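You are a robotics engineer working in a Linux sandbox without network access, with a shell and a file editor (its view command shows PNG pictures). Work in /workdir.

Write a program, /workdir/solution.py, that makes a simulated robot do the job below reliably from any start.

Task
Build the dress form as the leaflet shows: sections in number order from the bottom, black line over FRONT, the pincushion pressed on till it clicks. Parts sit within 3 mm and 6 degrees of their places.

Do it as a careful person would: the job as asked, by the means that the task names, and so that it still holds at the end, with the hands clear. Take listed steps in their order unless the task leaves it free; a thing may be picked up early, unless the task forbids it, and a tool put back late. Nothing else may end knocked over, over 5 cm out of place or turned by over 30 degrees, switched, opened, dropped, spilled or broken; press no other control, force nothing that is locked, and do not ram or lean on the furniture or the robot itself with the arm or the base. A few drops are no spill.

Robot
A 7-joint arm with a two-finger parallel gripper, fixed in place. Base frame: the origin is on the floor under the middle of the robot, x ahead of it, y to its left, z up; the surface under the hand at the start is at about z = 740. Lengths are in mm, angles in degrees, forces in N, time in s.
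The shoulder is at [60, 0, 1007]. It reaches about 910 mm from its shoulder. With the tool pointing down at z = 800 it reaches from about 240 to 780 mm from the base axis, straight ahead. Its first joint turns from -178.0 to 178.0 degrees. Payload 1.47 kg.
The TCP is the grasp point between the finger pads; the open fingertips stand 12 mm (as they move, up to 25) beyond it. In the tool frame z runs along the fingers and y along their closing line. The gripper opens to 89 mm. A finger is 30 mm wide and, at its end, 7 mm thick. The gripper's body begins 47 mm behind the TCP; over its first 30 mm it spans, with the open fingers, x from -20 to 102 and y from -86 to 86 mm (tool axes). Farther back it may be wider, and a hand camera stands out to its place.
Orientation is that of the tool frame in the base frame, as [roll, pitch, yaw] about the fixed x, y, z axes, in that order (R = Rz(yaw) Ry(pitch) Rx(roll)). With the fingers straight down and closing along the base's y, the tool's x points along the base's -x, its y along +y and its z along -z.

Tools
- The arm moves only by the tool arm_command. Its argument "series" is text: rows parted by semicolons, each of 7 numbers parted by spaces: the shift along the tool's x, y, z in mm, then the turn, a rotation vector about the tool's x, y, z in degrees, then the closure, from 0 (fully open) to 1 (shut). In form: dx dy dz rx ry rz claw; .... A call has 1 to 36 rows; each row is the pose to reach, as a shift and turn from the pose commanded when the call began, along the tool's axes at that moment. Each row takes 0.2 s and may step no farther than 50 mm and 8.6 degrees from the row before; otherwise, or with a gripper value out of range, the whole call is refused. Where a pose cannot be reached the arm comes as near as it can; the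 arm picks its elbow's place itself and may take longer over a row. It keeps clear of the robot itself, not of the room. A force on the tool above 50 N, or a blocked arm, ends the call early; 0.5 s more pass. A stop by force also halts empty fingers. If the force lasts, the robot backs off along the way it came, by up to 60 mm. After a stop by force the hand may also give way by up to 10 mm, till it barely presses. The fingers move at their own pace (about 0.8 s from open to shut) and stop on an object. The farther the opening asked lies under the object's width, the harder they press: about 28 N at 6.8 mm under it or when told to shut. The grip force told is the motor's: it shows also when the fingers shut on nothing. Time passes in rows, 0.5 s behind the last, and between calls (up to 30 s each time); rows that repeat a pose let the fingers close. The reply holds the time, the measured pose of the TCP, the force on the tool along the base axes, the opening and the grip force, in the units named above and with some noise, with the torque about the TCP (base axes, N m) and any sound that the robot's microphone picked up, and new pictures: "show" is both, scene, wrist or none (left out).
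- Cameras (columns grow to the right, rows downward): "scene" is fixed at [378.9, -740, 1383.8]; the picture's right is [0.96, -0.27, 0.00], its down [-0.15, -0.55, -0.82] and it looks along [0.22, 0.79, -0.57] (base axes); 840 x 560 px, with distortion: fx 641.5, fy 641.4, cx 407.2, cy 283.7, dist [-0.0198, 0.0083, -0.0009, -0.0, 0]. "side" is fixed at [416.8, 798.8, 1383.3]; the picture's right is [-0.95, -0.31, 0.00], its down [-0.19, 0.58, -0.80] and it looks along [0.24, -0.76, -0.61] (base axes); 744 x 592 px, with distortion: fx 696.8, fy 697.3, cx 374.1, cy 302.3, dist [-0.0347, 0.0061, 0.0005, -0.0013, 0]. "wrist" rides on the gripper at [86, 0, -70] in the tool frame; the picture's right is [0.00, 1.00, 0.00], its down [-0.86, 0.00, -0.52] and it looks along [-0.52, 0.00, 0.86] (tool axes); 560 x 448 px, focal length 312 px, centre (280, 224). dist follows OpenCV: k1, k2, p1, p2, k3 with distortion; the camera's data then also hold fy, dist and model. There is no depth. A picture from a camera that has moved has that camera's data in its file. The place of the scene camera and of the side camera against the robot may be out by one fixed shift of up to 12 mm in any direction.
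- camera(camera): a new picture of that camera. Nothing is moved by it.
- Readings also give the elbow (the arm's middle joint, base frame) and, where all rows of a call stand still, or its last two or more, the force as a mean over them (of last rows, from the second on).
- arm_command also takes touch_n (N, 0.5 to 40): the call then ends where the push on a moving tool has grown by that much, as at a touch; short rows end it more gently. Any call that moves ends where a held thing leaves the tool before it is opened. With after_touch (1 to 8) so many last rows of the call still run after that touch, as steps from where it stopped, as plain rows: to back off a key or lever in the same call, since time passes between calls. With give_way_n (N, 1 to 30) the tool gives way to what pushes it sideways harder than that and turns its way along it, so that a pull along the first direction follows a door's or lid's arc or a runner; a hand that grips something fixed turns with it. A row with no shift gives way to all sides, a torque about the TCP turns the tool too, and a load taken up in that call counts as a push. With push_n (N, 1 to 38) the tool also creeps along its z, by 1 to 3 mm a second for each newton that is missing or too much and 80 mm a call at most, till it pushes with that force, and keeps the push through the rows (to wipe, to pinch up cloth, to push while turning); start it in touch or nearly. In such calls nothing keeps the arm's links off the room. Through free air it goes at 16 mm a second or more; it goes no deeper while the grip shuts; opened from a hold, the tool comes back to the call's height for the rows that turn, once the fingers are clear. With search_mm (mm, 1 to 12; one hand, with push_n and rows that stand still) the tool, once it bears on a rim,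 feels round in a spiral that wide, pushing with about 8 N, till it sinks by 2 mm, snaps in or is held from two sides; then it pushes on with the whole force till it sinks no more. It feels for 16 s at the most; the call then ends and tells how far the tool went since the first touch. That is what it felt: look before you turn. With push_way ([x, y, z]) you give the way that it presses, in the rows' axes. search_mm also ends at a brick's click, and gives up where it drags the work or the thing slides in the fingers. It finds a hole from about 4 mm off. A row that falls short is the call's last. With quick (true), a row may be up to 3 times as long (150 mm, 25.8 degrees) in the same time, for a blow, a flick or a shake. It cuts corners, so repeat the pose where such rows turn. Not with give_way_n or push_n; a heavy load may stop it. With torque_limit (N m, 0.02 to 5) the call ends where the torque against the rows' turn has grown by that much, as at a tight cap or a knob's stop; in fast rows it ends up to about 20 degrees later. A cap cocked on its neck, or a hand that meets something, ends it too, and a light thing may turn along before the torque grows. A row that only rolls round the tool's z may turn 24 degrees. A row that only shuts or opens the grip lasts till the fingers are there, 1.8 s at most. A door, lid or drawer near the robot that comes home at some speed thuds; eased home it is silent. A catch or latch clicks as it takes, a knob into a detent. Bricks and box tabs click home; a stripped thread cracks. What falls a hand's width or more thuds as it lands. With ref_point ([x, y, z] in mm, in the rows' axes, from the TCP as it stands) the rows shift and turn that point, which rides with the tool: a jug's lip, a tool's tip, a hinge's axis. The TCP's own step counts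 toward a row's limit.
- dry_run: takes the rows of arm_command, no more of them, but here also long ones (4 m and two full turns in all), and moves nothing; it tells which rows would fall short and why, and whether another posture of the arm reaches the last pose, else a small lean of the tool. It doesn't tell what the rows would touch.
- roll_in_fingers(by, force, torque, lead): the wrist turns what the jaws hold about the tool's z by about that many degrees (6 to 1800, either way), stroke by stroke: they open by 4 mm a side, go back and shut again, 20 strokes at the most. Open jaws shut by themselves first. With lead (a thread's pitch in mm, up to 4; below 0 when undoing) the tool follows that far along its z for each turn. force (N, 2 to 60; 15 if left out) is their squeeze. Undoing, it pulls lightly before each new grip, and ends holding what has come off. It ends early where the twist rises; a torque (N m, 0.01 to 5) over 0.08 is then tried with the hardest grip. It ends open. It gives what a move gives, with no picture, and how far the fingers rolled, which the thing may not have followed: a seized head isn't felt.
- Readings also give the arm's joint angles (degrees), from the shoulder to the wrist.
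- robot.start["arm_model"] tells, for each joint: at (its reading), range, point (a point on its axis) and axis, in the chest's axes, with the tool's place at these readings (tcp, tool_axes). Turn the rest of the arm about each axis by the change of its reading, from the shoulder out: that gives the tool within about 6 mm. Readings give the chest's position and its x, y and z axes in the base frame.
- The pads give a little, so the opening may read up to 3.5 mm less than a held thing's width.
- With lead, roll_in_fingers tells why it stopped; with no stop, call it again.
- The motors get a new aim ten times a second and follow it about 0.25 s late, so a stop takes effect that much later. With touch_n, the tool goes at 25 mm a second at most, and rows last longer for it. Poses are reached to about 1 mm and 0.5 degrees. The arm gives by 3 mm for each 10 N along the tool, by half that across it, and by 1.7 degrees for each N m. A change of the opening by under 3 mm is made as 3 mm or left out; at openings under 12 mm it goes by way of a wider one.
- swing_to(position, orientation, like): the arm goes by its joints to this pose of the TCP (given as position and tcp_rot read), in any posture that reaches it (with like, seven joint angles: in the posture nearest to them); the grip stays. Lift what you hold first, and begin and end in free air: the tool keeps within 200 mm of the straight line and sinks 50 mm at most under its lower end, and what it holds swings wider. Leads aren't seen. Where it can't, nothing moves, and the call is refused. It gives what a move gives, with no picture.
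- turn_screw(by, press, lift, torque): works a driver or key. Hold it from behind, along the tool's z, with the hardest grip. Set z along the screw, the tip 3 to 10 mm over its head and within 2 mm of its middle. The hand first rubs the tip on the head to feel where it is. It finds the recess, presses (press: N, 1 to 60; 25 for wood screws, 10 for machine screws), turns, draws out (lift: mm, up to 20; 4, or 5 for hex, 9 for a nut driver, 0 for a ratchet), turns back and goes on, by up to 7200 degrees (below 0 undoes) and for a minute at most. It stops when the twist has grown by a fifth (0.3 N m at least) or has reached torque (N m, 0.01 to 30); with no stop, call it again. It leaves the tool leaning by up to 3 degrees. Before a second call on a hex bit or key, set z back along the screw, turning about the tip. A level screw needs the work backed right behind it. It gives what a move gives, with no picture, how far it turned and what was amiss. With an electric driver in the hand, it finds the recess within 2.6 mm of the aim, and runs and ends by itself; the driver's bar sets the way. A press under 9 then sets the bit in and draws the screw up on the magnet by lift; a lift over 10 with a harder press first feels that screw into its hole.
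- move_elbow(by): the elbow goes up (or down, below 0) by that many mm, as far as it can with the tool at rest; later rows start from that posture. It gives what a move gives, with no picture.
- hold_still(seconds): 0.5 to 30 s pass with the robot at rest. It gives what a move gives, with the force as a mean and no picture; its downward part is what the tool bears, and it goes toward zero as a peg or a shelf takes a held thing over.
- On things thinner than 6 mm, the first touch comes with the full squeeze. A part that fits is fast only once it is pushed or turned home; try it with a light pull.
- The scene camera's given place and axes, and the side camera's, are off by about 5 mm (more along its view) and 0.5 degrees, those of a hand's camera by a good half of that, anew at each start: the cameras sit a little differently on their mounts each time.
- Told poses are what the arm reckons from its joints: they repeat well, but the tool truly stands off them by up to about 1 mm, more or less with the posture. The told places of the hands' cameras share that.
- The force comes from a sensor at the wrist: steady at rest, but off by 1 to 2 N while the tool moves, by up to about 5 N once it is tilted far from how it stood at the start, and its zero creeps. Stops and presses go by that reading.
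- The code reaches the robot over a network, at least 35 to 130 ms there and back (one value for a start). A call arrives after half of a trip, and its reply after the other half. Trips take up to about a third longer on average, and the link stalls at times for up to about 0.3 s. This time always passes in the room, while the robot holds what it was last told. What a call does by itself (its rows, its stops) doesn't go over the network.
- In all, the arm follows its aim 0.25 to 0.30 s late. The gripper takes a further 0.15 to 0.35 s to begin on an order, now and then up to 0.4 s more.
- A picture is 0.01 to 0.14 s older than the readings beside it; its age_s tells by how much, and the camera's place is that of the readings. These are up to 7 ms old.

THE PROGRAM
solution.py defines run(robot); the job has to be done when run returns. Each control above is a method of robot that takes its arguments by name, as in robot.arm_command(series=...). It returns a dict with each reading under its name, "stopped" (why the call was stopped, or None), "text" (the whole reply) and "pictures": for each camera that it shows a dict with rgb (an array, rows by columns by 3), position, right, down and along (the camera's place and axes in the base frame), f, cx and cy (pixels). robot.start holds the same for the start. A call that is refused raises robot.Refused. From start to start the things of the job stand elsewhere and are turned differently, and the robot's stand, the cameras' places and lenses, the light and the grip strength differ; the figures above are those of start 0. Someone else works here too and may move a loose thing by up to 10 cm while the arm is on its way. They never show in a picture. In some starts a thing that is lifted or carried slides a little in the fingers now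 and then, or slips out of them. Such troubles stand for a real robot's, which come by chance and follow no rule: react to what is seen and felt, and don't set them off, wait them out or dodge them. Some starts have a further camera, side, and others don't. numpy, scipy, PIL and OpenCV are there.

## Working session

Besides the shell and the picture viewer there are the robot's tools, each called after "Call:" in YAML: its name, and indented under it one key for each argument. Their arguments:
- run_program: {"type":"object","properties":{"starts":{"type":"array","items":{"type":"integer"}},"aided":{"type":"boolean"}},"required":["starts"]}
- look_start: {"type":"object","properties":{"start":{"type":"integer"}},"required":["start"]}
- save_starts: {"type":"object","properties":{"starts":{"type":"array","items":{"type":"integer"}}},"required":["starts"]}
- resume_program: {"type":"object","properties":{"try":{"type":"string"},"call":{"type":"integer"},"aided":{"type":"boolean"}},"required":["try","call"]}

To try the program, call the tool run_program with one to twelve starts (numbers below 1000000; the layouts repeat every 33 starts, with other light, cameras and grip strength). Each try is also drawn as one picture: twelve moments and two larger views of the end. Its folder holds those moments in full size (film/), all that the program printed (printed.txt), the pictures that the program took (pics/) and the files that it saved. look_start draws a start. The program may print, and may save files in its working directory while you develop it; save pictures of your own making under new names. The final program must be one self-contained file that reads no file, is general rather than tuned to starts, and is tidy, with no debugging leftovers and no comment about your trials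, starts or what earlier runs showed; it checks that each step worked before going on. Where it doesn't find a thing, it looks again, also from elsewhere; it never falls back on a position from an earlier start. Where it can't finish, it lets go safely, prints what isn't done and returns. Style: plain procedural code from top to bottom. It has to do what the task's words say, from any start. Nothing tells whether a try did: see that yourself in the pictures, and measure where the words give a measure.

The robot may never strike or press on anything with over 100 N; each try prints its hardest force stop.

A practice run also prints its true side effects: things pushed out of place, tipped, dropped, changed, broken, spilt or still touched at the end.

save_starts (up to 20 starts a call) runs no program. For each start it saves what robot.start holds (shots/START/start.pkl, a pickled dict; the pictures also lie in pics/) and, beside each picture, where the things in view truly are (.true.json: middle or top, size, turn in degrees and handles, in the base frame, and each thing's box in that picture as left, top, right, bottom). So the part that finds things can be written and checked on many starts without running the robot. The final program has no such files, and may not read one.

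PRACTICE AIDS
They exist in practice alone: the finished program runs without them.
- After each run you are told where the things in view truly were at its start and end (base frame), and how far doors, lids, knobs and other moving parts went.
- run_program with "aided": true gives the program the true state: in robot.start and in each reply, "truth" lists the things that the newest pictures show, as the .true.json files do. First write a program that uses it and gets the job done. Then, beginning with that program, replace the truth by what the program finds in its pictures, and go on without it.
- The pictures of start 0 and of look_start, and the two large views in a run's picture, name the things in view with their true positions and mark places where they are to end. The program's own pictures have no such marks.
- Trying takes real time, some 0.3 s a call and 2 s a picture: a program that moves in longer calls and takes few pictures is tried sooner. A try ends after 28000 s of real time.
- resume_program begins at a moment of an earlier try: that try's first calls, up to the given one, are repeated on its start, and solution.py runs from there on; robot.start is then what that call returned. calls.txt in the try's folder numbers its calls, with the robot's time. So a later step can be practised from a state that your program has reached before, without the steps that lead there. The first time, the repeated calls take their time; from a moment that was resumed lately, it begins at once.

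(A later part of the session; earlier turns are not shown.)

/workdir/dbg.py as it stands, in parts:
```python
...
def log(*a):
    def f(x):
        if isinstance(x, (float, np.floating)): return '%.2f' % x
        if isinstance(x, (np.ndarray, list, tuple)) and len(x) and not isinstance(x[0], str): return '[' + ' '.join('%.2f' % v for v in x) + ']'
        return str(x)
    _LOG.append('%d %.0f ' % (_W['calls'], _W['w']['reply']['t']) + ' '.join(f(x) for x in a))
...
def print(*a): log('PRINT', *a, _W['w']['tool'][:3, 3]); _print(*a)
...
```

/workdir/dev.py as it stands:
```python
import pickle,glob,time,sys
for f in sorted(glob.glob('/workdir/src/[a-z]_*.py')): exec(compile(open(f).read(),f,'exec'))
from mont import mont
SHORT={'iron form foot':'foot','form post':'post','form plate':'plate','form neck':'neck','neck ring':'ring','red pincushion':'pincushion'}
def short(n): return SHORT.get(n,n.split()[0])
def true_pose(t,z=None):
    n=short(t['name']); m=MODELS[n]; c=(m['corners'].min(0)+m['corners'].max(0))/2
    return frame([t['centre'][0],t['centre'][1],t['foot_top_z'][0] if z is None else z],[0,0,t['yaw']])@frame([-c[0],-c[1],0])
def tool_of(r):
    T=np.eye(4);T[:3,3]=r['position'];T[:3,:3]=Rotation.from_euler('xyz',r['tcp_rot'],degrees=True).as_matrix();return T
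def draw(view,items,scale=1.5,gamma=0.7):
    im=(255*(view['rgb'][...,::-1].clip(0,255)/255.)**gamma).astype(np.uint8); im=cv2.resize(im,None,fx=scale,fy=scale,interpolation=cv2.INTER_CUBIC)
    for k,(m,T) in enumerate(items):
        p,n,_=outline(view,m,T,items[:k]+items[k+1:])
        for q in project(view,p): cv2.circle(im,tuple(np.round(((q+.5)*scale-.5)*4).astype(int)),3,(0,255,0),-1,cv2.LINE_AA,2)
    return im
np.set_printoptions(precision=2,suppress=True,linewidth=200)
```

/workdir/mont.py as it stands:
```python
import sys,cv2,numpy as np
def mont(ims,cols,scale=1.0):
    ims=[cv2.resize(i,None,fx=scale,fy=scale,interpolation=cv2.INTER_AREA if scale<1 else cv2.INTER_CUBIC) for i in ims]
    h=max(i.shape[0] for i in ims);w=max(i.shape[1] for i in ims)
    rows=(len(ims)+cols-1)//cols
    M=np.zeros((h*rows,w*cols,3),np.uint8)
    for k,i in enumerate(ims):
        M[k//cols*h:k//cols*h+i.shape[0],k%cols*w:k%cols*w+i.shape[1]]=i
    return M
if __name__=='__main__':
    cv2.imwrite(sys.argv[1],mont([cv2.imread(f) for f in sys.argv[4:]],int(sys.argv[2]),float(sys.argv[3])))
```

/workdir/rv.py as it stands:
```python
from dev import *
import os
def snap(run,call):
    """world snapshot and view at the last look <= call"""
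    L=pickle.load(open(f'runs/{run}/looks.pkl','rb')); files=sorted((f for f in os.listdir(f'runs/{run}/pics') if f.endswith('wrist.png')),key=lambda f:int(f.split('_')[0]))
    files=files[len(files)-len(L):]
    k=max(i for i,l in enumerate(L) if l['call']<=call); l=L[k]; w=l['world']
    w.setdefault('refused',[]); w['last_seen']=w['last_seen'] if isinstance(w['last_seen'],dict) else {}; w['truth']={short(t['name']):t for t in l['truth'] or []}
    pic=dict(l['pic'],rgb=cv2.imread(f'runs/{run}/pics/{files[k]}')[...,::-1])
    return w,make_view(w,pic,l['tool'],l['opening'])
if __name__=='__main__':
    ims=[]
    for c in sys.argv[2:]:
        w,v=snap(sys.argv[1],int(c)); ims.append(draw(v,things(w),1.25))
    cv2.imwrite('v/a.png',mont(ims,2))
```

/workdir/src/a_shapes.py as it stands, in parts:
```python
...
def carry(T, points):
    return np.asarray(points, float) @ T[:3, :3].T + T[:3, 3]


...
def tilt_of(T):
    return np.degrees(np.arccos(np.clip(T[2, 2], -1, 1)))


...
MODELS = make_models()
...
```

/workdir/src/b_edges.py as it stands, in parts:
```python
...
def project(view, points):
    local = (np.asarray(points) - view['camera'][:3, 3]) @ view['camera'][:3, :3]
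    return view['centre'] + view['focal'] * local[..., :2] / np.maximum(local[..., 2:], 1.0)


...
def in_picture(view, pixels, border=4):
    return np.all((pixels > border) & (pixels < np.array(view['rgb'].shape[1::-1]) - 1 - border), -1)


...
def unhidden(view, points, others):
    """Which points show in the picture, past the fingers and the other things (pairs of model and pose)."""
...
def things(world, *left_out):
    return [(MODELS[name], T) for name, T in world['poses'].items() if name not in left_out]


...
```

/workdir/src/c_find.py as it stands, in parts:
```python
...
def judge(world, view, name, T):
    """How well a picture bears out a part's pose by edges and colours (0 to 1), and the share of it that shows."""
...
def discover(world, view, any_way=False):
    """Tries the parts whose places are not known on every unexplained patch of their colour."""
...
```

Call:
run_program:
  starts: [37,42,43,44,45,46]
  aided: true

```text
start 37: the program ran to its end; ended at 1102 s after 761 calls; force stops 0; side effects: none; picture: runs/019_start37/film.png
truly, at the start (base frame, mm): iron form foot middle [531.0, -28.0, 755.0], turned -79.0 degrees; form post middle [435.0, -33.0, 774.0], turned 25.0 degrees; form plate middle [531.0, 126.0, 753.0], turned 74.0 degrees; seat section middle [612.0, -163.0, 751.0], turned -54.0 degrees; hip section middle [622.0, 276.0, 751.0], turned -113.0 degrees; haunch section middle [404.0, -200.0, 751.0], turned 102.0 degrees; belly section middle [611.0, 130.0, 751.0], turned -95.0 degrees; waist section middle [628.0, -266.0, 751.0], turned -92.0 degrees; midriff section middle [501.0, -217.0, 751.0], turned -116.0 degrees; rib section middle [826.0, 271.0, 751.0], turned 137.0 degrees; bust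 section middle [507.0, -319.0, 751.0], turned -72.0 degrees; chest section middle [391.0, 242.0, 751.0], turned -50.0 degrees; shoulder section middle [704.0, 149.0, 751.0], turned -116.0 degrees; form neck middle [671.0, -54.0, 759.0], turned -70.0 degrees; neck ring middle [665.0, 31.0, 744.0], turned 68.0 degrees; red pincushion middle [726.0, 20.0, 754.0], turned 88.0 degrees
truly, at the end (base frame, mm): iron form foot middle [531.0, -28.0, 755.0], turned -79.0 degrees; form post middle [531.0, -28.0, 786.0], turned 11.0 degrees; form plate middle [531.0, -28.0, 819.0], turned -79.0 degrees; seat section middle [533.0, -28.0, 837.0], turned -79.0 degrees; hip section middle [533.0, -28.0, 854.0], turned -79.0 degrees; haunch section middle [533.0, -27.0, 871.0], turned -79.0 degrees; belly section middle [532.0, -28.0, 888.0], turned -79.0 degrees; waist section middle [530.0, -28.0, 905.0], turned -79.0 degrees; midriff section middle [529.0, -28.0, 922.0], turned -79.0 degrees; rib section middle [526.0, -29.0, 939.0], turned -80.0 degrees; bust section middle [527.0, -29.0, 956.0], turned -80.0 degrees; chest section middle [528.0, -29.0, 973.0], turned -79.0 degrees; shoulder section middle [530.0, -28.0, 990.0], turned -79.0 degrees; form neck middle [530.0, -29.0, 1014.0], turned -80.0 degrees; neck ring middle [530.0, -29.0, 1020.0], turned 30.0 degrees; red pincushion middle [530.0, -29.0, 1038.0], turned -4.0 degrees
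The bust is not where it was.
Trouble: the bust has been moved
The dress form is built, and the pincushion has clicked home.
built 16 cpu 53

start 42: the program ran to its end; ended at 985 s after 703 calls; force stops 0; side effects: none; picture: runs/019_start42/film.png
truly, at the start (base frame, mm): iron form foot middle [553.0, -129.0, 755.0], turned 87.0 degrees; form post middle [457.0, -144.0, 774.0], turned 103.0 degrees; form plate middle [424.0, -24.0, 753.0], turned 115.0 degrees; seat section middle [595.0, -282.0, 751.0], turned -85.0 degrees; hip section middle [626.0, 180.0, 751.0], turned -89.0 degrees; haunch section middle [458.0, -380.0, 751.0], turned -92.0 degrees; belly section middle [539.0, 12.0, 751.0], turned -119.0 degrees; waist section middle [701.0, -235.0, 751.0], turned -90.0 degrees; midriff section middle [482.0, -253.0, 751.0], turned -104.0 degrees; rib section middle [708.0, 183.0, 751.0], turned -91.0 degrees; bust section middle [557.0, -397.0, 751.0], turned -119.0 degrees; chest section middle [474.0, 164.0, 751.0], turned -72.0 degrees; shoulder section middle [653.0, 27.0, 751.0], turned -85.0 degrees; form neck middle [654.0, -107.0, 759.0], turned 147.0 degrees; neck ring middle [702.0, -382.0, 744.0], turned 143.0 degrees; red pincushion middle [737.0, -121.0, 754.0], turned -146.0 degrees
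truly, at the end (base frame, mm): iron form foot middle [553.0, -129.0, 755.0], turned 87.0 degrees; form post middle [554.0, -129.0, 786.0], turned 177.0 degrees; form plate middle [554.0, -129.0, 819.0], turned 87.0 degrees; seat section middle [552.0, -129.0, 837.0], turned 87.0 degrees; hip section middle [551.0, -129.0, 854.0], turned 87.0 degrees; haunch section middle [551.0, -129.0, 871.0], turned 87.0 degrees; belly section middle [553.0, -129.0, 888.0], turned 86.0 degrees; waist section middle [554.0, -129.0, 905.0], turned 86.0 degrees; midriff section middle [556.0, -129.0, 922.0], turned 87.0 degrees; rib section middle [559.0, -129.0, 939.0], turned 87.0 degrees; bust section middle [557.0, -129.0, 956.0], turned 87.0 degrees; chest section middle [556.0, -129.0, 973.0], turned 86.0 degrees; shoulder section middle [553.0, -129.0, 990.0], turned 86.0 degrees; form neck middle [553.0, -129.0, 1014.0], turned 86.0 degrees; neck ring middle [553.0, -129.0, 1020.0], turned 15.0 degrees; red pincushion middle [553.0, -129.0, 1038.0], turned 20.0 degrees
The dress form is built, and the pincushion has clicked home.
built 16 cpu 42

start 43: the program ran to its end; ended at 962 s after 682 calls; force stops 0; side effects: none; picture: runs/019_start43/film.png
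truly, at the start (base frame, mm): iron form foot middle [433.0, -147.0, 755.0], turned 173.0 degrees; form post middle [620.0, -79.0, 774.0], turned 21.0 degrees; form plate middle [386.0, 128.0, 753.0], turned 173.0 degrees; seat section middle [618.0, -205.0, 751.0], turned -82.0 degrees; hip section middle [638.0, 144.0, 751.0], turned -88.0 degrees; haunch section middle [486.0, -385.0, 751.0], turned -80.0 degrees; belly section middle [548.0, 84.0, 751.0], turned -93.0 degrees; waist section middle [659.0, -314.0, 751.0], turned -102.0 degrees; midriff section middle [406.0, -264.0, 751.0], turned -83.0 degrees; rib section middle [720.0, 163.0, 751.0], turned -88.0 degrees; bust section middle [653.0, -416.0, 751.0], turned 143.0 degrees; chest section middle [536.0, 219.0, 751.0], turned -12.0 degrees; shoulder section middle [693.0, -17.0, 751.0], turned -93.0 degrees; form neck middle [814.0, -354.0, 759.0], turned -129.0 degrees; neck ring middle [552.0, -23.0, 744.0], turned 121.0 degrees; red pincushion middle [690.0, -137.0, 754.0], turned 81.0 degrees
truly, at the end (base frame, mm): iron form foot middle [433.0, -147.0, 755.0], turned 173.0 degrees; form post middle [433.0, -147.0, 786.0], turned -7.0 degrees; form plate middle [433.0, -147.0, 819.0], turned 173.0 degrees; seat section middle [433.0, -149.0, 837.0], turned 173.0 degrees; hip section middle [433.0, -149.0, 854.0], turned 173.0 degrees; haunch section middle [432.0, -149.0, 871.0], turned 173.0 degrees; belly section middle [433.0, -147.0, 888.0], turned 173.0 degrees; waist section middle [433.0, -146.0, 905.0], turned 173.0 degrees; midriff section middle [433.0, -145.0, 922.0], turned 173.0 degrees; rib section middle [434.0, -142.0, 939.0], turned 172.0 degrees; bust section middle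 [433.0, -143.0, 956.0], turned 173.0 degrees; chest section middle [433.0, -145.0, 973.0], turned 172.0 degrees; shoulder section middle [432.0, -147.0, 990.0], turned 171.0 degrees; form neck middle [432.0, -148.0, 1014.0], turned 170.0 degrees; neck ring middle [433.0, -148.0, 1020.0], turned 83.0 degrees; red pincushion middle [432.0, -147.0, 1038.0], turned 4.0 degrees
Trouble: the midriff slipped out of the fingers
The waist is not where it was.
Trouble: the waist lies otherwise than planned for
The dress form is built, and the pincushion has clicked home.
built 16 cpu 41

start 44: the program ran to its end; ended at 1228 s after 859 calls; force stops 0; side effects: none; picture: runs/019_start44/film.png
truly, at the start (base frame, mm): iron form foot middle [537.0, -85.0, 755.0], turned -6.0 degrees; form post middle [637.0, -110.0, 774.0], turned 38.0 degrees; form plate middle [410.0, 105.0, 753.0], turned -1.0 degrees; seat section middle [609.0, -223.0, 751.0], turned -85.0 degrees; hip section middle [627.0, 205.0, 751.0], turned -102.0 degrees; haunch section middle [444.0, -322.0, 751.0], turned -97.0 degrees; belly section middle [605.0, 40.0, 751.0], turned -57.0 degrees; waist section middle [720.0, -227.0, 751.0], turned -65.0 degrees; midriff section middle [403.0, -168.0, 751.0], turned 128.0 degrees; rib section middle [766.0, 229.0, 751.0], turned -113.0 degrees; bust section middle [565.0, -378.0, 751.0], turned -121.0 degrees; chest section middle [462.0, 228.0, 751.0], turned -105.0 degrees; shoulder section middle [709.0, 96.0, 751.0], turned -98.0 degrees; form neck middle [742.0, -416.0, 759.0], turned -52.0 degrees; neck ring middle [698.0, -41.0, 744.0], turned -14.0 degrees; red pincushion middle [740.0, -147.0, 754.0], turned 21.0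 degrees
truly, at the end (base frame, mm): iron form foot middle [537.0, -85.0, 755.0], turned -6.0 degrees; form post middle [538.0, -85.0, 786.0], turned -5.0 degrees; form plate middle [538.0, -85.0, 819.0], turned -5.0 degrees; seat section middle [538.0, -83.0, 837.0], turned -6.0 degrees; hip section middle [538.0, -82.0, 854.0], turned -6.0 degrees; haunch section middle [538.0, -82.0, 871.0], turned -6.0 degrees; belly section middle [538.0, -84.0, 888.0], turned -6.0 degrees; waist section middle [538.0, -85.0, 905.0], turned -6.0 degrees; midriff section middle [538.0, -87.0, 922.0], turned -6.0 degrees; rib section middle [537.0, -90.0, 939.0], turned -5.0 degrees; bust section middle [537.0, -89.0, 956.0], turned -5.0 degrees; chest section middle [537.0, -87.0, 973.0], turned -5.0 degrees; shoulder section middle [537.0, -85.0, 990.0], turned -5.0 degrees; form neck middle [537.0, -85.0, 1014.0], turned -5.0 degrees; neck ring middle [537.0, -85.0, 1020.0], turned -24.0 degrees; red pincushion middle [537.0, -85.0, 1038.0], turned 18.0 degrees
Trouble: the hip slipped out of the fingers
Trouble: the belly slipped out of the fingers
Trouble: the shoulder slipped out of the fingers
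The dress form is built, and the pincushion has clicked home.
built 16 cpu 89

start 45: the program ran to its end; ended at 1217 s after 841 calls; force stops 0; side effects: none; picture: runs/019_start45/film.png
truly, at the start (base frame, mm): iron form foot middle [518.0, -35.0, 755.0], turned 22.0 degrees; form post middle [726.0, -333.0, 774.0], turned 0.0 degrees; form plate middle [535.0, 145.0, 753.0], turned -6.0 degrees; seat section middle [651.0, -140.0, 751.0], turned 73.0 degrees; hip section middle [687.0, 264.0, 751.0], turned -96.0 degrees; haunch section middle [519.0, -266.0, 751.0], turned -65.0 degrees; belly section middle [664.0, 31.0, 751.0], turned -114.0 degrees; waist section middle [756.0, -208.0, 751.0], turned -57.0 degrees; midriff section middle [508.0, -161.0, 751.0], turned -113.0 degrees; rib section middle [810.0, 249.0, 751.0], turned -86.0 degrees; bust section middle [643.0, -322.0, 751.0], turned -122.0 degrees; chest section middle [520.0, 268.0, 751.0], turned -67.0 degrees; shoulder section middle [712.0, 147.0, 751.0], turned -122.0 degrees; form neck middle [665.0, -406.0, 759.0], turned -2.0 degrees; neck ring middle [430.0, 72.0, 744.0], turned 61.0 degrees; red pincushion middle [757.0, -108.0, 754.0], turned -113.0 degrees
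truly, at the end (base frame, mm): iron form foot middle [518.0, -35.0, 755.0], turned 22.0 degrees; form post middle [518.0, -35.0, 786.0], turned -68.0 degrees; form plate middle [518.0, -35.0, 819.0], turned 22.0 degrees; seat section middle [517.0, -33.0, 837.0], turned 22.0 degrees; hip section middle [517.0, -33.0, 854.0], turned 22.0 degrees; haunch section middle [517.0, -33.0, 871.0], turned 23.0 degrees; belly section middle [517.0, -34.0, 888.0], turned 22.0 degrees; waist section middle [518.0, -35.0, 905.0], turned 22.0 degrees; midriff section middle [518.0, -37.0, 922.0], turned 22.0 degrees; rib section middle [520.0, -39.0, 939.0], turned 22.0 degrees; bust section middle [519.0, -39.0, 956.0], turned 22.0 degrees; chest section middle [519.0, -38.0, 973.0], turned 22.0 degrees; shoulder section middle [518.0, -36.0, 990.0], turned 22.0 degrees; form neck middle [518.0, -35.0, 1014.0], turned 22.0 degrees; neck ring middle [517.0, -36.0, 1020.0], turned 85.0 degrees; red pincushion middle [518.0, -36.0, 1038.0], turned 65.0 degrees
Trouble: the waist slipped out of the fingers
Trouble: the neck slipped out of the fingers
The dress form is built, and the pincushion has clicked home.
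built 16 cpu 69

start 46: the program ran to its end; ended at 1044 s after 769 calls; force stops 0; side effects: none; picture: runs/019_start46/film.png
truly, at the start (base frame, mm): iron form foot middle [497.0, -21.0, 755.0], turned 108.0 degrees; form post middle [630.0, 21.0, 774.0], turned -103.0 degrees; form plate middle [430.0, 222.0, 753.0], turned 87.0 degrees; seat section middle [601.0, -196.0, 751.0], turned -82.0 degrees; hip section middle [624.0, 331.0, 751.0], turned 99.0 degrees; haunch section middle [501.0, -328.0, 751.0], turned -73.0 degrees; belly section middle [617.0, 141.0, 751.0], turned -105.0 degrees; waist section middle [727.0, -148.0, 751.0], turned -15.0 degrees; midriff section middle [507.0, -166.0, 751.0], turned -118.0 degrees; rib section middle [749.0, 285.0, 751.0], turned -104.0 degrees; bust section middle [606.0, -308.0, 751.0], turned -75.0 degrees; chest section middle [524.0, 171.0, 751.0], turned -73.0 degrees; shoulder section middle [713.0, 123.0, 751.0], turned -81.0 degrees; form neck middle [620.0, -99.0, 759.0], turned 6.0 degrees; neck ring middle [611.0, -25.0, 744.0], turned -93.0 degrees; red pincushion middle [738.0, 17.0, 754.0], turned 1.0 degrees
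truly, at the end (base frame, mm): iron form foot middle [497.0, -21.0, 755.0], turned 108.0 degrees; form post middle [497.0, -21.0, 786.0], turned -72.0 degrees; form plate middle [498.0, -21.0, 819.0], turned -72.0 degrees; seat section middle [496.0, -22.0, 837.0], turned 108.0 degrees; hip section middle [495.0, -22.0, 854.0], turned 108.0 degrees; haunch section middle [495.0, -22.0, 871.0], turned 108.0 degrees; belly section middle [497.0, -22.0, 888.0], turned 108.0 degrees; waist section middle [498.0, -21.0, 905.0], turned 108.0 degrees; midriff section middle [499.0, -20.0, 922.0], turned 108.0 degrees; rib section middle [502.0, -19.0, 939.0], turned 108.0 degrees; bust section middle [501.0, -20.0, 956.0], turned 108.0 degrees; chest section middle [499.0, -20.0, 973.0], turned 108.0 degrees; shoulder section middle [497.0, -21.0, 990.0], turned 108.0 degrees; form neck middle [497.0, -21.0, 1014.0], turned 108.0 degrees; neck ring middle [497.0, -21.0, 1020.0], turned 14.0 degrees; red pincushion middle [497.0, -21.0, 1038.0], turned -85.0 degrees
Trouble: the fingers did not close on the waist as they should
The dress form is built, and the pincushion has clicked home.
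built 16 cpu 45
```

```bash
cd /workdir; grep -n "drag\|grasp\|aside" runs/019_start37/log.txt | cut -c1-170; grep "form\|lined\|seated\|mate\|feel" runs/019_start43/log.txt | tail -32 | cut -c1-130; grep -B4 -A6 "did not close" runs/019_start46/log.txt | cut -c1-160
```

```text
1:37 65 aside rib
2:46 92 drag rib [815.36 266.87 790.58] [763.40 296.87 790.58] [0.69 -0.15 -0.71] True 0.32 [-0.90 -1.20 1.90]
3:47 97 dragged [763.30 296.40 790.70] [0.20 -1.90 3.80]
5:52 104 aside rib
6:55 111 grasp rib 0.00 [776.19 292.09 739.78] [0.40 0.25 -0.88] 0.47 71.87 49.04
10:81 152 aside neck
11:85 159 grasp neck 0.00 [669.67 -55.03 739.77] [0.00 0.00 -1.00] 0.00 33.99 -13.61
15:106 198 aside ring
16:108 202 grasp ring 0.00 [664.46 30.28 739.78] [0.00 0.00 -1.00] 0.00 32.40 -8.84
20:127 236 aside pincushion
21:130 241 grasp pincushion 0.00 [725.28 19.39 739.78] [0.00 0.00 -1.00] 0.00 33.80 -13.51
389 579 form waist 0.67 [-0.09 0.11] 0.99 [0.01 -0.49] 0.28
398 590 mate -0.21 [-0.09 0.02] [0.50 -0.30 1.20]
404 595 lined [-0.05 0.83 0.00] [-0.10 0.40 0.60]
408 600 seated midriff 0.75 [-0.49 0.58 0.85] [0.37 1.58 0.23]
426 628 form midriff 0.85 [-0.31 -0.02] 0.13 [-0.00 0.34] 0.49
435 639 mate -0.73 [0.08 0.54] [-0.30 0.30 3.80]
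441 644 lined [-0.31 -0.49 0.79] [0.30 -0.20 3.40]
445 650 seated rib 0.88 [-0.46 -0.54 0.13] [0.19 0.37 -0.01]
462 675 form rib 0.87 [-0.26 -0.17] 0.12 [-0.43 -0.71] -0.24
471 685 mate -0.26 [-0.06 -0.52] [0.00 -0.20 1.30]
474 688 lined [0.04 0.11 0.25] [-0.20 1.00 0.00]
478 694 seated bust 0.93 [-0.12 0.10 -0.22] [0.58 -0.02 -0.27]
500 727 form bust 0.93 [-0.14 0.21] -0.05 [-0.21 0.19] -0.14
509 738 mate -0.80 [-0.20 0.46] [-0.20 -0.20 1.50]
515 743 lined [-0.26 0.07 0.60] [-0.40 0.30 4.60]
519 749 seated chest 0.85 [-0.36 -0.05 -0.34] [-0.26 0.43 0.05]
541 781 form chest 0.77 [0.39 -0.09] 0.05 [0.09 -0.06] 0.12
547 790 mate -0.94 [-0.06 0.24] [-0.10 -0.10 0.70]
548 790 lined [-0.04 0.17 0.95] [-0.10 0.40 1.30]
552 796 seated shoulder 0.82 [-0.32 0.45 -0.54] [0.16 0.06 0.15]
572 827 form shoulder 0.69 [0.14 -0.10] -0.04 [-0.40 0.58] -0.07
579 836 mate 3.03 [-0.08 -0.16] [0.00 -0.10 0.20]
580 837 feel 2.23 [-0.80 0.80] [0.20 -0.10 0.10] [-0.04 0.01 -0.01]
586 842 lined [0.65 -0.34 -1.62] [0.10 0.70 0.40]
590 848 seated neck 0.83 [-0.15 0.21 -0.88] [-0.10 -0.05 -0.49]
611 872 form neck 0.87 [0.40 -0.50] -0.80 [-0.07 0.04] -0.77
620 884 mate -0.77 [0.38 -1.12] [-0.40 -0.10 3.40]
624 890 seated ring 0.70 [0.63 -0.26 1.03] [1.43 0.22 -0.04]
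642 914 form ring 0.53 [0.29 -0.50] -0.71 [-0.32 0.12] 148.93
651 926 mate 0.72 [0.03 -0.79] [-0.20 0.20 0.90]
655 931 seated pincushion 0.84 [-0.92 0.28 1.18] [2.28 3.15 0.04]
682 962 PRINT The dress form is built, and the pincushion has clicked home. [432.20 -147.10 1165.90]
33 60 aside waist
37 72 grasp waist 0.01 [727.49 -146.46 740.30] [0.13 -0.04 -0.99] 0.14 44.98 -5.54
46 87 PRINT Trouble: the fingers did not close on the waist as they should [732.20 -148.70 768.20]
49 91 TRUEMOVE waist section [727.00 -148.00 751.00] [679.00 -125.00 751.00] [66.00 45.00 23.00]
49 91 aside rib
52 97 grasp rib 0.02 [753.76 284.39 740.31] [0.10 0.39 -0.91] 0.41 55.98 27.65
69 119 load rib 0.84 [0.04 0.17 -0.22] [-0.31 0.37 0.31]
69 119 rest rib [504.99 400.33 740.30] 0.00 23.13
72 123 load rib 0.85 [0.09 -0.13 0.08] [0.31 0.05 0.01]
```

```bash
cd /workdir; grep -H "TRUEMOVE" runs/01[3-69]*/log.txt | awk -F: '{print $1" "$2}' | python3 -c "
import sys,re,numpy as np
for l in sys.stdin:
    m=re.match(r'runs/(\S+)/log.txt (\d+) (\d+) TRUEMOVE (.*?) \[(.*?)\] \[(.*?)\]',l)
    a,b=np.array(m[5].split(),float),np.array(m[6].split(),float)
    if np.linalg.norm(a-b)>15 and abs(a[2]-b[2])<1 : print(m[1],m[2],m[3],m[4],a,b,round(np.linalg.norm(a-b)))
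"
```

```text
015_start3 77 135 rib section [781. 375. 751.] [792. 472. 751.] 98
016_start12 317 486 haunch section [ 519. -266.  751.] [ 466. -325.  751.] 79
016_start14 166 282 red pincushion [ 734. -112.  754.] [739. -49. 754.] 63
016_start16 161 261 form neck [ 676. -395.  759.] [ 628. -460.  759.] 81
016_start3 130 224 form neck [ 859. -200.  759.] [ 808. -266.  759.] 83
016_start6 115 182 neck ring [368.  53. 744.] [339. 142. 744.] 94
016_start8 117 196 neck ring [746. 236. 744.] [820. 277. 744.] 85
019_start37 52 104 rib section [826. 271. 751.] [780. 296. 751.] 52
019_start37 508 757 bust section [ 507. -319.  751.] [ 546. -275.  751.] 59
019_start43 333 495 waist section [ 659. -314.  751.] [ 631. -271.  751.] 51
019_start45 696 995 form neck [ 400. -220.  759.] [ 330. -198.  759.] 73
019_start46 49 91 waist section [ 727. -148.  751.] [ 679. -125.  751.] 53
```

```bash
cd /workdir; ls runs/018_start38/film | tail -3; python3 - <<'EOF'
from dev import *
ims=[]
for r in ('018_start38','016_start16','017_start15','017_start18'):
    f=sorted(glob.glob(f'runs/{r}/film/*'))
    f=[x for x in f if 'wrist' not in x]
    im=cv2.imread(f[-1]); print(f[-1],im.shape); ims.append(im[:, :520])
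cv2.imwrite('v/a.png',mont(ims,2))
EOF
```

```text
09_1754s.png
10_2281s.png
11_2525s.png
runs/018_start38/film/11_2525s.png (400, 640, 3)
runs/016_start16/film/11_2396s.png (400, 640, 3)
runs/017_start15/film/11_1686s.png (400, 640, 3)
runs/017_start18/film/11_2938s.png (400, 640, 3)
```

View /workdir/v/a.png

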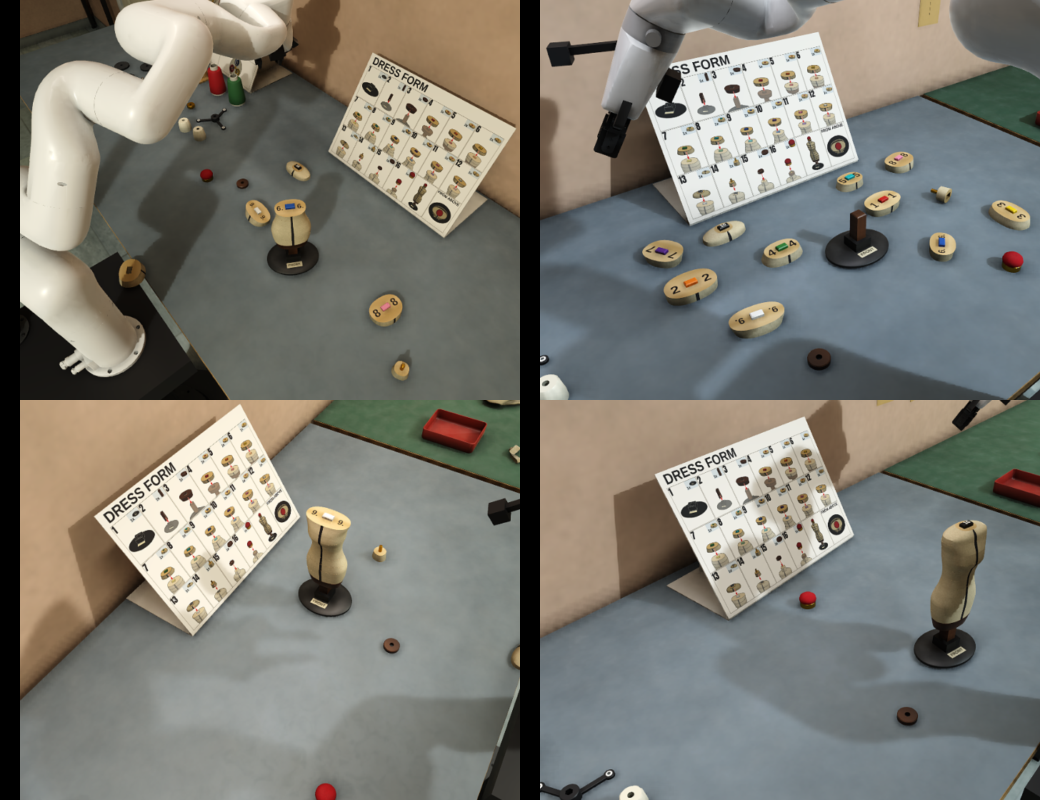

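```bash
cd /workdir; grep -h "REFUSED" runs/017_start15/log.txt | head -3 | cut -c1-420; grep -h "grasp shoulder\|DROP shoulder" runs/017_start15/log.txt | head; for r in 016_start16 017_start15 017_start18 018_start38; do grep "slipped" runs/$r/log.txt | tail -3 | cut -c1-100; done; python3 - <<'EOF'
from rv import *
for r,n in (('016_start16','plate'),('017_start15','shoulder'),('017_start18','neck'),('018_start38','rib')):
    L=pickle.load(open(f'runs/{r}/looks.pkl','rb'))
    s=[(l['call'],t) for l in L for t in l['truth'] or [] if short(t['name'])==n and t['centre'][0]<250]
    print(r,[c for c,_ in s][:12],s and {k:v for k,v in s[-1][1].items() if k in('centre','yaw','tilt','size','foot_top_z')})
print(L[0]['world']['arm']['points'])
EOF
```

```text
1116 1684 REFUSED [-9.10 -55.80 -0.50 155.50 -7.40 84.80 -22.70] [-37.48 -77.61 0.00 155.37 2.77 89.54 -12.15] it found no way there; nothing moved
1116 1684 REFUSED [-9.10 -55.80 -0.50 155.50 -7.40 84.80 -22.70] [-37.48 -77.61 0.00 155.37 2.77 89.54 -12.15] it found no way there; nothing moved
1116 1684 REFUSED [-9.10 -55.80 -0.50 155.50 -7.40 84.80 -22.70] [-37.48 -77.61 0.00 155.37 2.77 89.54 -12.15] it found no way there; nothing moved
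874 1296 DROP shoulder [554.50 -4.60 1052.40] near
57 101 PRINT Trouble: the plate slipped out of the fingers [362.00 131.40 847.70]
269 414 PRINT Trouble: the neck slipped out of the fingers [546.10 -424.70 853.00]
504 751 PRINT Trouble: the belly slipped out of the fingers [537.40 100.60 889.70]
572 858 PRINT Trouble: the belly slipped out of the fingers [553.00 -4.70 949.90]
875 1299 PRINT Trouble: the shoulder slipped out of the fingers [553.50 -5.00 1052.50]
792 1140 PRINT Trouble: the shoulder slipped out of the fingers [524.40 37.70 1033.10]
906 1312 PRINT Trouble: the shoulder slipped out of the fingers [600.80 286.30 788.20]
1024 1477 PRINT Trouble: the neck slipped out of the fingers [349.90 50.10 1073.20]
258 416 PRINT Trouble: the post slipped out of the fingers [556.30 -96.90 890.70]
358 558 PRINT Trouble: the plate slipped out of the fingers [425.80 -47.40 887.70]
694 1010 PRINT Trouble: the rib slipped out of the fingers [423.10 -51.20 1000.90]
016_start16 [60, 63, 67, 69, 71, 74, 76, 79, 81, 85, 89, 92] {'centre': [160.0, 114.0, 751.0], 'size': [78.0, 50.0, 26.0], 'yaw': 90.0, 'tilt': 127, 'foot_top_z': [724.0, 779.0]}
017_start15 [878, 881, 886, 888, 891, 894, 897, 900, 904, 906, 910, 914] {'centre': [184.0, -86.0, 751.0], 'size': [86.0, 46.0, 23.0], 'yaw': 75.0, 'tilt': 0, 'foot_top_z': [740.0, 763.0]}
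017_start18 [1027, 1030, 1033, 1035, 1038, 1041, 1043, 1046, 1049, 1053, 1055, 1058] {'centre': [91.0, 94.0, 759.0], 'size': [34.0, 29.0, 38.0], 'yaw': 3.0, 'tilt': 0, 'foot_top_z': [740.0, 778.0]}
018_start38 [697, 700, 703, 705, 708, 711, 714, 717, 720, 723, 725, 728] {'centre': [164.0, 129.0, 751.0], 'size': [72.0, 56.0, 23.0], 'yaw': -123.0, 'tilt': 170, 'foot_top_z': [732.0, 770.0]}
[[  60.      0.02 1007.2 ]
 [  60.      0.02 1007.2 ]
 [  70.07 -165.27 1248.9 ]
 [ 114.16 -140.95 1263.7 ]
 [ 389.97   76.46 1266.3 ]
 [ 389.97   76.46 1266.3 ]
 [ 444.05  129.78 1169.3 ]]
```

```bash
cd /workdir; cat > t18.py <<'EOF'
from rv import *
import dev
dev.over_table=lambda p:(p[...,0]>70)&(p[...,0]<960)&(p[...,1]>-580)&(p[...,1]<520)
ims=[]
for r,n,c0 in (('016_start16','plate',57),('017_start15','shoulder',875),('017_start18','neck',1024),('018_start38','rib',694)):
    L=pickle.load(open(f'runs/{r}/looks.pkl','rb')); k=0
    for l in [l for l in L if l['call']>c0][:32]:
        w,v=snap(r,l['call']); w['poses'].pop(n,None); t=w['truth'].get(n)
        if not t: continue
        p=np.array([t['centre']]); px=project(v,p)
        if not (in_picture(v,px,25)[0] and unhidden(v,p,[])[0]): continue
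        t0=time.time(); discover(w,v,True); T=w['poses'].get(n)
        print(r,l['call'],px.round(),round(np.linalg.norm(v['camera'][:3,3]-p)),t['centre'],t['tilt'],None if T is None else (carry(T,MODELS[n]['middle']).round(),round(tilt_of(T)),judge(w,v,n,T)[0].round(2)),'%.1f'%(time.time()-t0))
        if k<2: 
            im=draw(v,things(w),2); x,y=np.clip(px[0]*2-175,0,[1120-350,896-350]).astype(int); ims.append(im[y:y+350,x:x+350])
        k+=1
cv2.imwrite('v/a.png',mont(ims,4))
EOF
python3 t18.py
```

```text
016_start16 67 [[299. 362.]] 416 [160.0, 38.0, 751.0] 127 (array([167.,  42., 764.]), 125, np.float64(0.2)) 0.8
016_start16 69 [[317. 395.]] 452 [160.0, 38.0, 751.0] 127 (array([171.,  48., 764.]), 127, np.float64(0.52)) 0.8
016_start16 71 [[252. 363.]] 416 [160.0, 38.0, 751.0] 127 (array([169.,  38., 765.]), 120, np.float64(0.37)) 0.7
016_start16 110 [[ 68. 200.]] 384 [160.0, 40.0, 751.0] 127 (array([165.,  45., 764.]), 125, np.float64(0.15)) 0.7
016_start16 112 [[ 26. 221.]] 419 [160.0, 40.0, 751.0] 127 (array([166.,  48., 764.]), 125, np.float64(0.23)) 0.7
016_start16 114 [[ 55. 141.]] 377 [160.0, 40.0, 751.0] 127 (array([163.,  41., 764.]), 125, np.float64(0.17)) 0.7
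017_start15 878 [[ 73. 186.]] 681 [181.0, -88.0, 751.0] 0 (array([212., -80., 766.]), 86, np.float64(0.53)) 2.1
017_start15 910 [[261. 331.]] 399 [182.0, -88.0, 751.0] 0 (array([182., -89., 751.]), 0, np.float64(0.59)) 1.2
017_start15 954 [[146. 257.]] 380 [183.0, -88.0, 751.0] 0 (array([183., -89., 751.]), 0, np.float64(0.73)) 1.2
017_start15 965 [[ 95. 160.]] 371 [183.0, -88.0, 751.0] 0 (array([183., -89., 751.]), 0, np.float64(0.58)) 1.2
017_start15 969 [[ 50. 319.]] 479 [183.0, -88.0, 751.0] 0 (array([182., -89., 751.]), 0, np.float64(0.7)) 1.2
017_start18 1030 [[433. 124.]] 594 [91.0, 94.0, 759.0] 0 (array([ 88.,  95., 760.]), 0, np.float64(0.59)) 0.9
017_start18 1033 [[ 75. 227.]] 476 [91.0, 94.0, 759.0] 0 (array([ 90.,  93., 760.]), 0, np.float64(0.71)) 0.9
017_start18 1038 [[248. 388.]] 444 [91.0, 94.0, 759.0] 0 (array([ 91.,  93., 760.]), 0, np.float64(0.7)) 0.9
017_start18 1078 [[ 54. 113.]] 456 [91.0, 94.0, 759.0] 0 (array([ 90.,  93., 760.]), 0, np.float64(0.72)) 0.9
017_start18 1080 [[ 60. 100.]] 451 [91.0, 94.0, 759.0] 0 (array([ 87.,  93., 754.]), 123, np.float64(0.55)) 0.9
018_start38 700 [[430. 181.]] 615 [163.0, 129.0, 751.0] 169 (array([169., 123., 757.]), 168, np.float64(0.81)) 1.0
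018_start38 717 [[255. 329.]] 395 [163.0, 130.0, 751.0] 169 None 1.9
018_start38 736 [[307. 407.]] 478 [163.0, 129.0, 751.0] 169 None 1.2
018_start38 749 [[90. 35.]] 365 [163.0, 130.0, 751.0] 169 (array([163., 129., 752.]), 172, np.float64(0.61)) 1.1
018_start38 761 [[ 99. 155.]] 365 [163.0, 130.0, 751.0] 169 None 8.2
```

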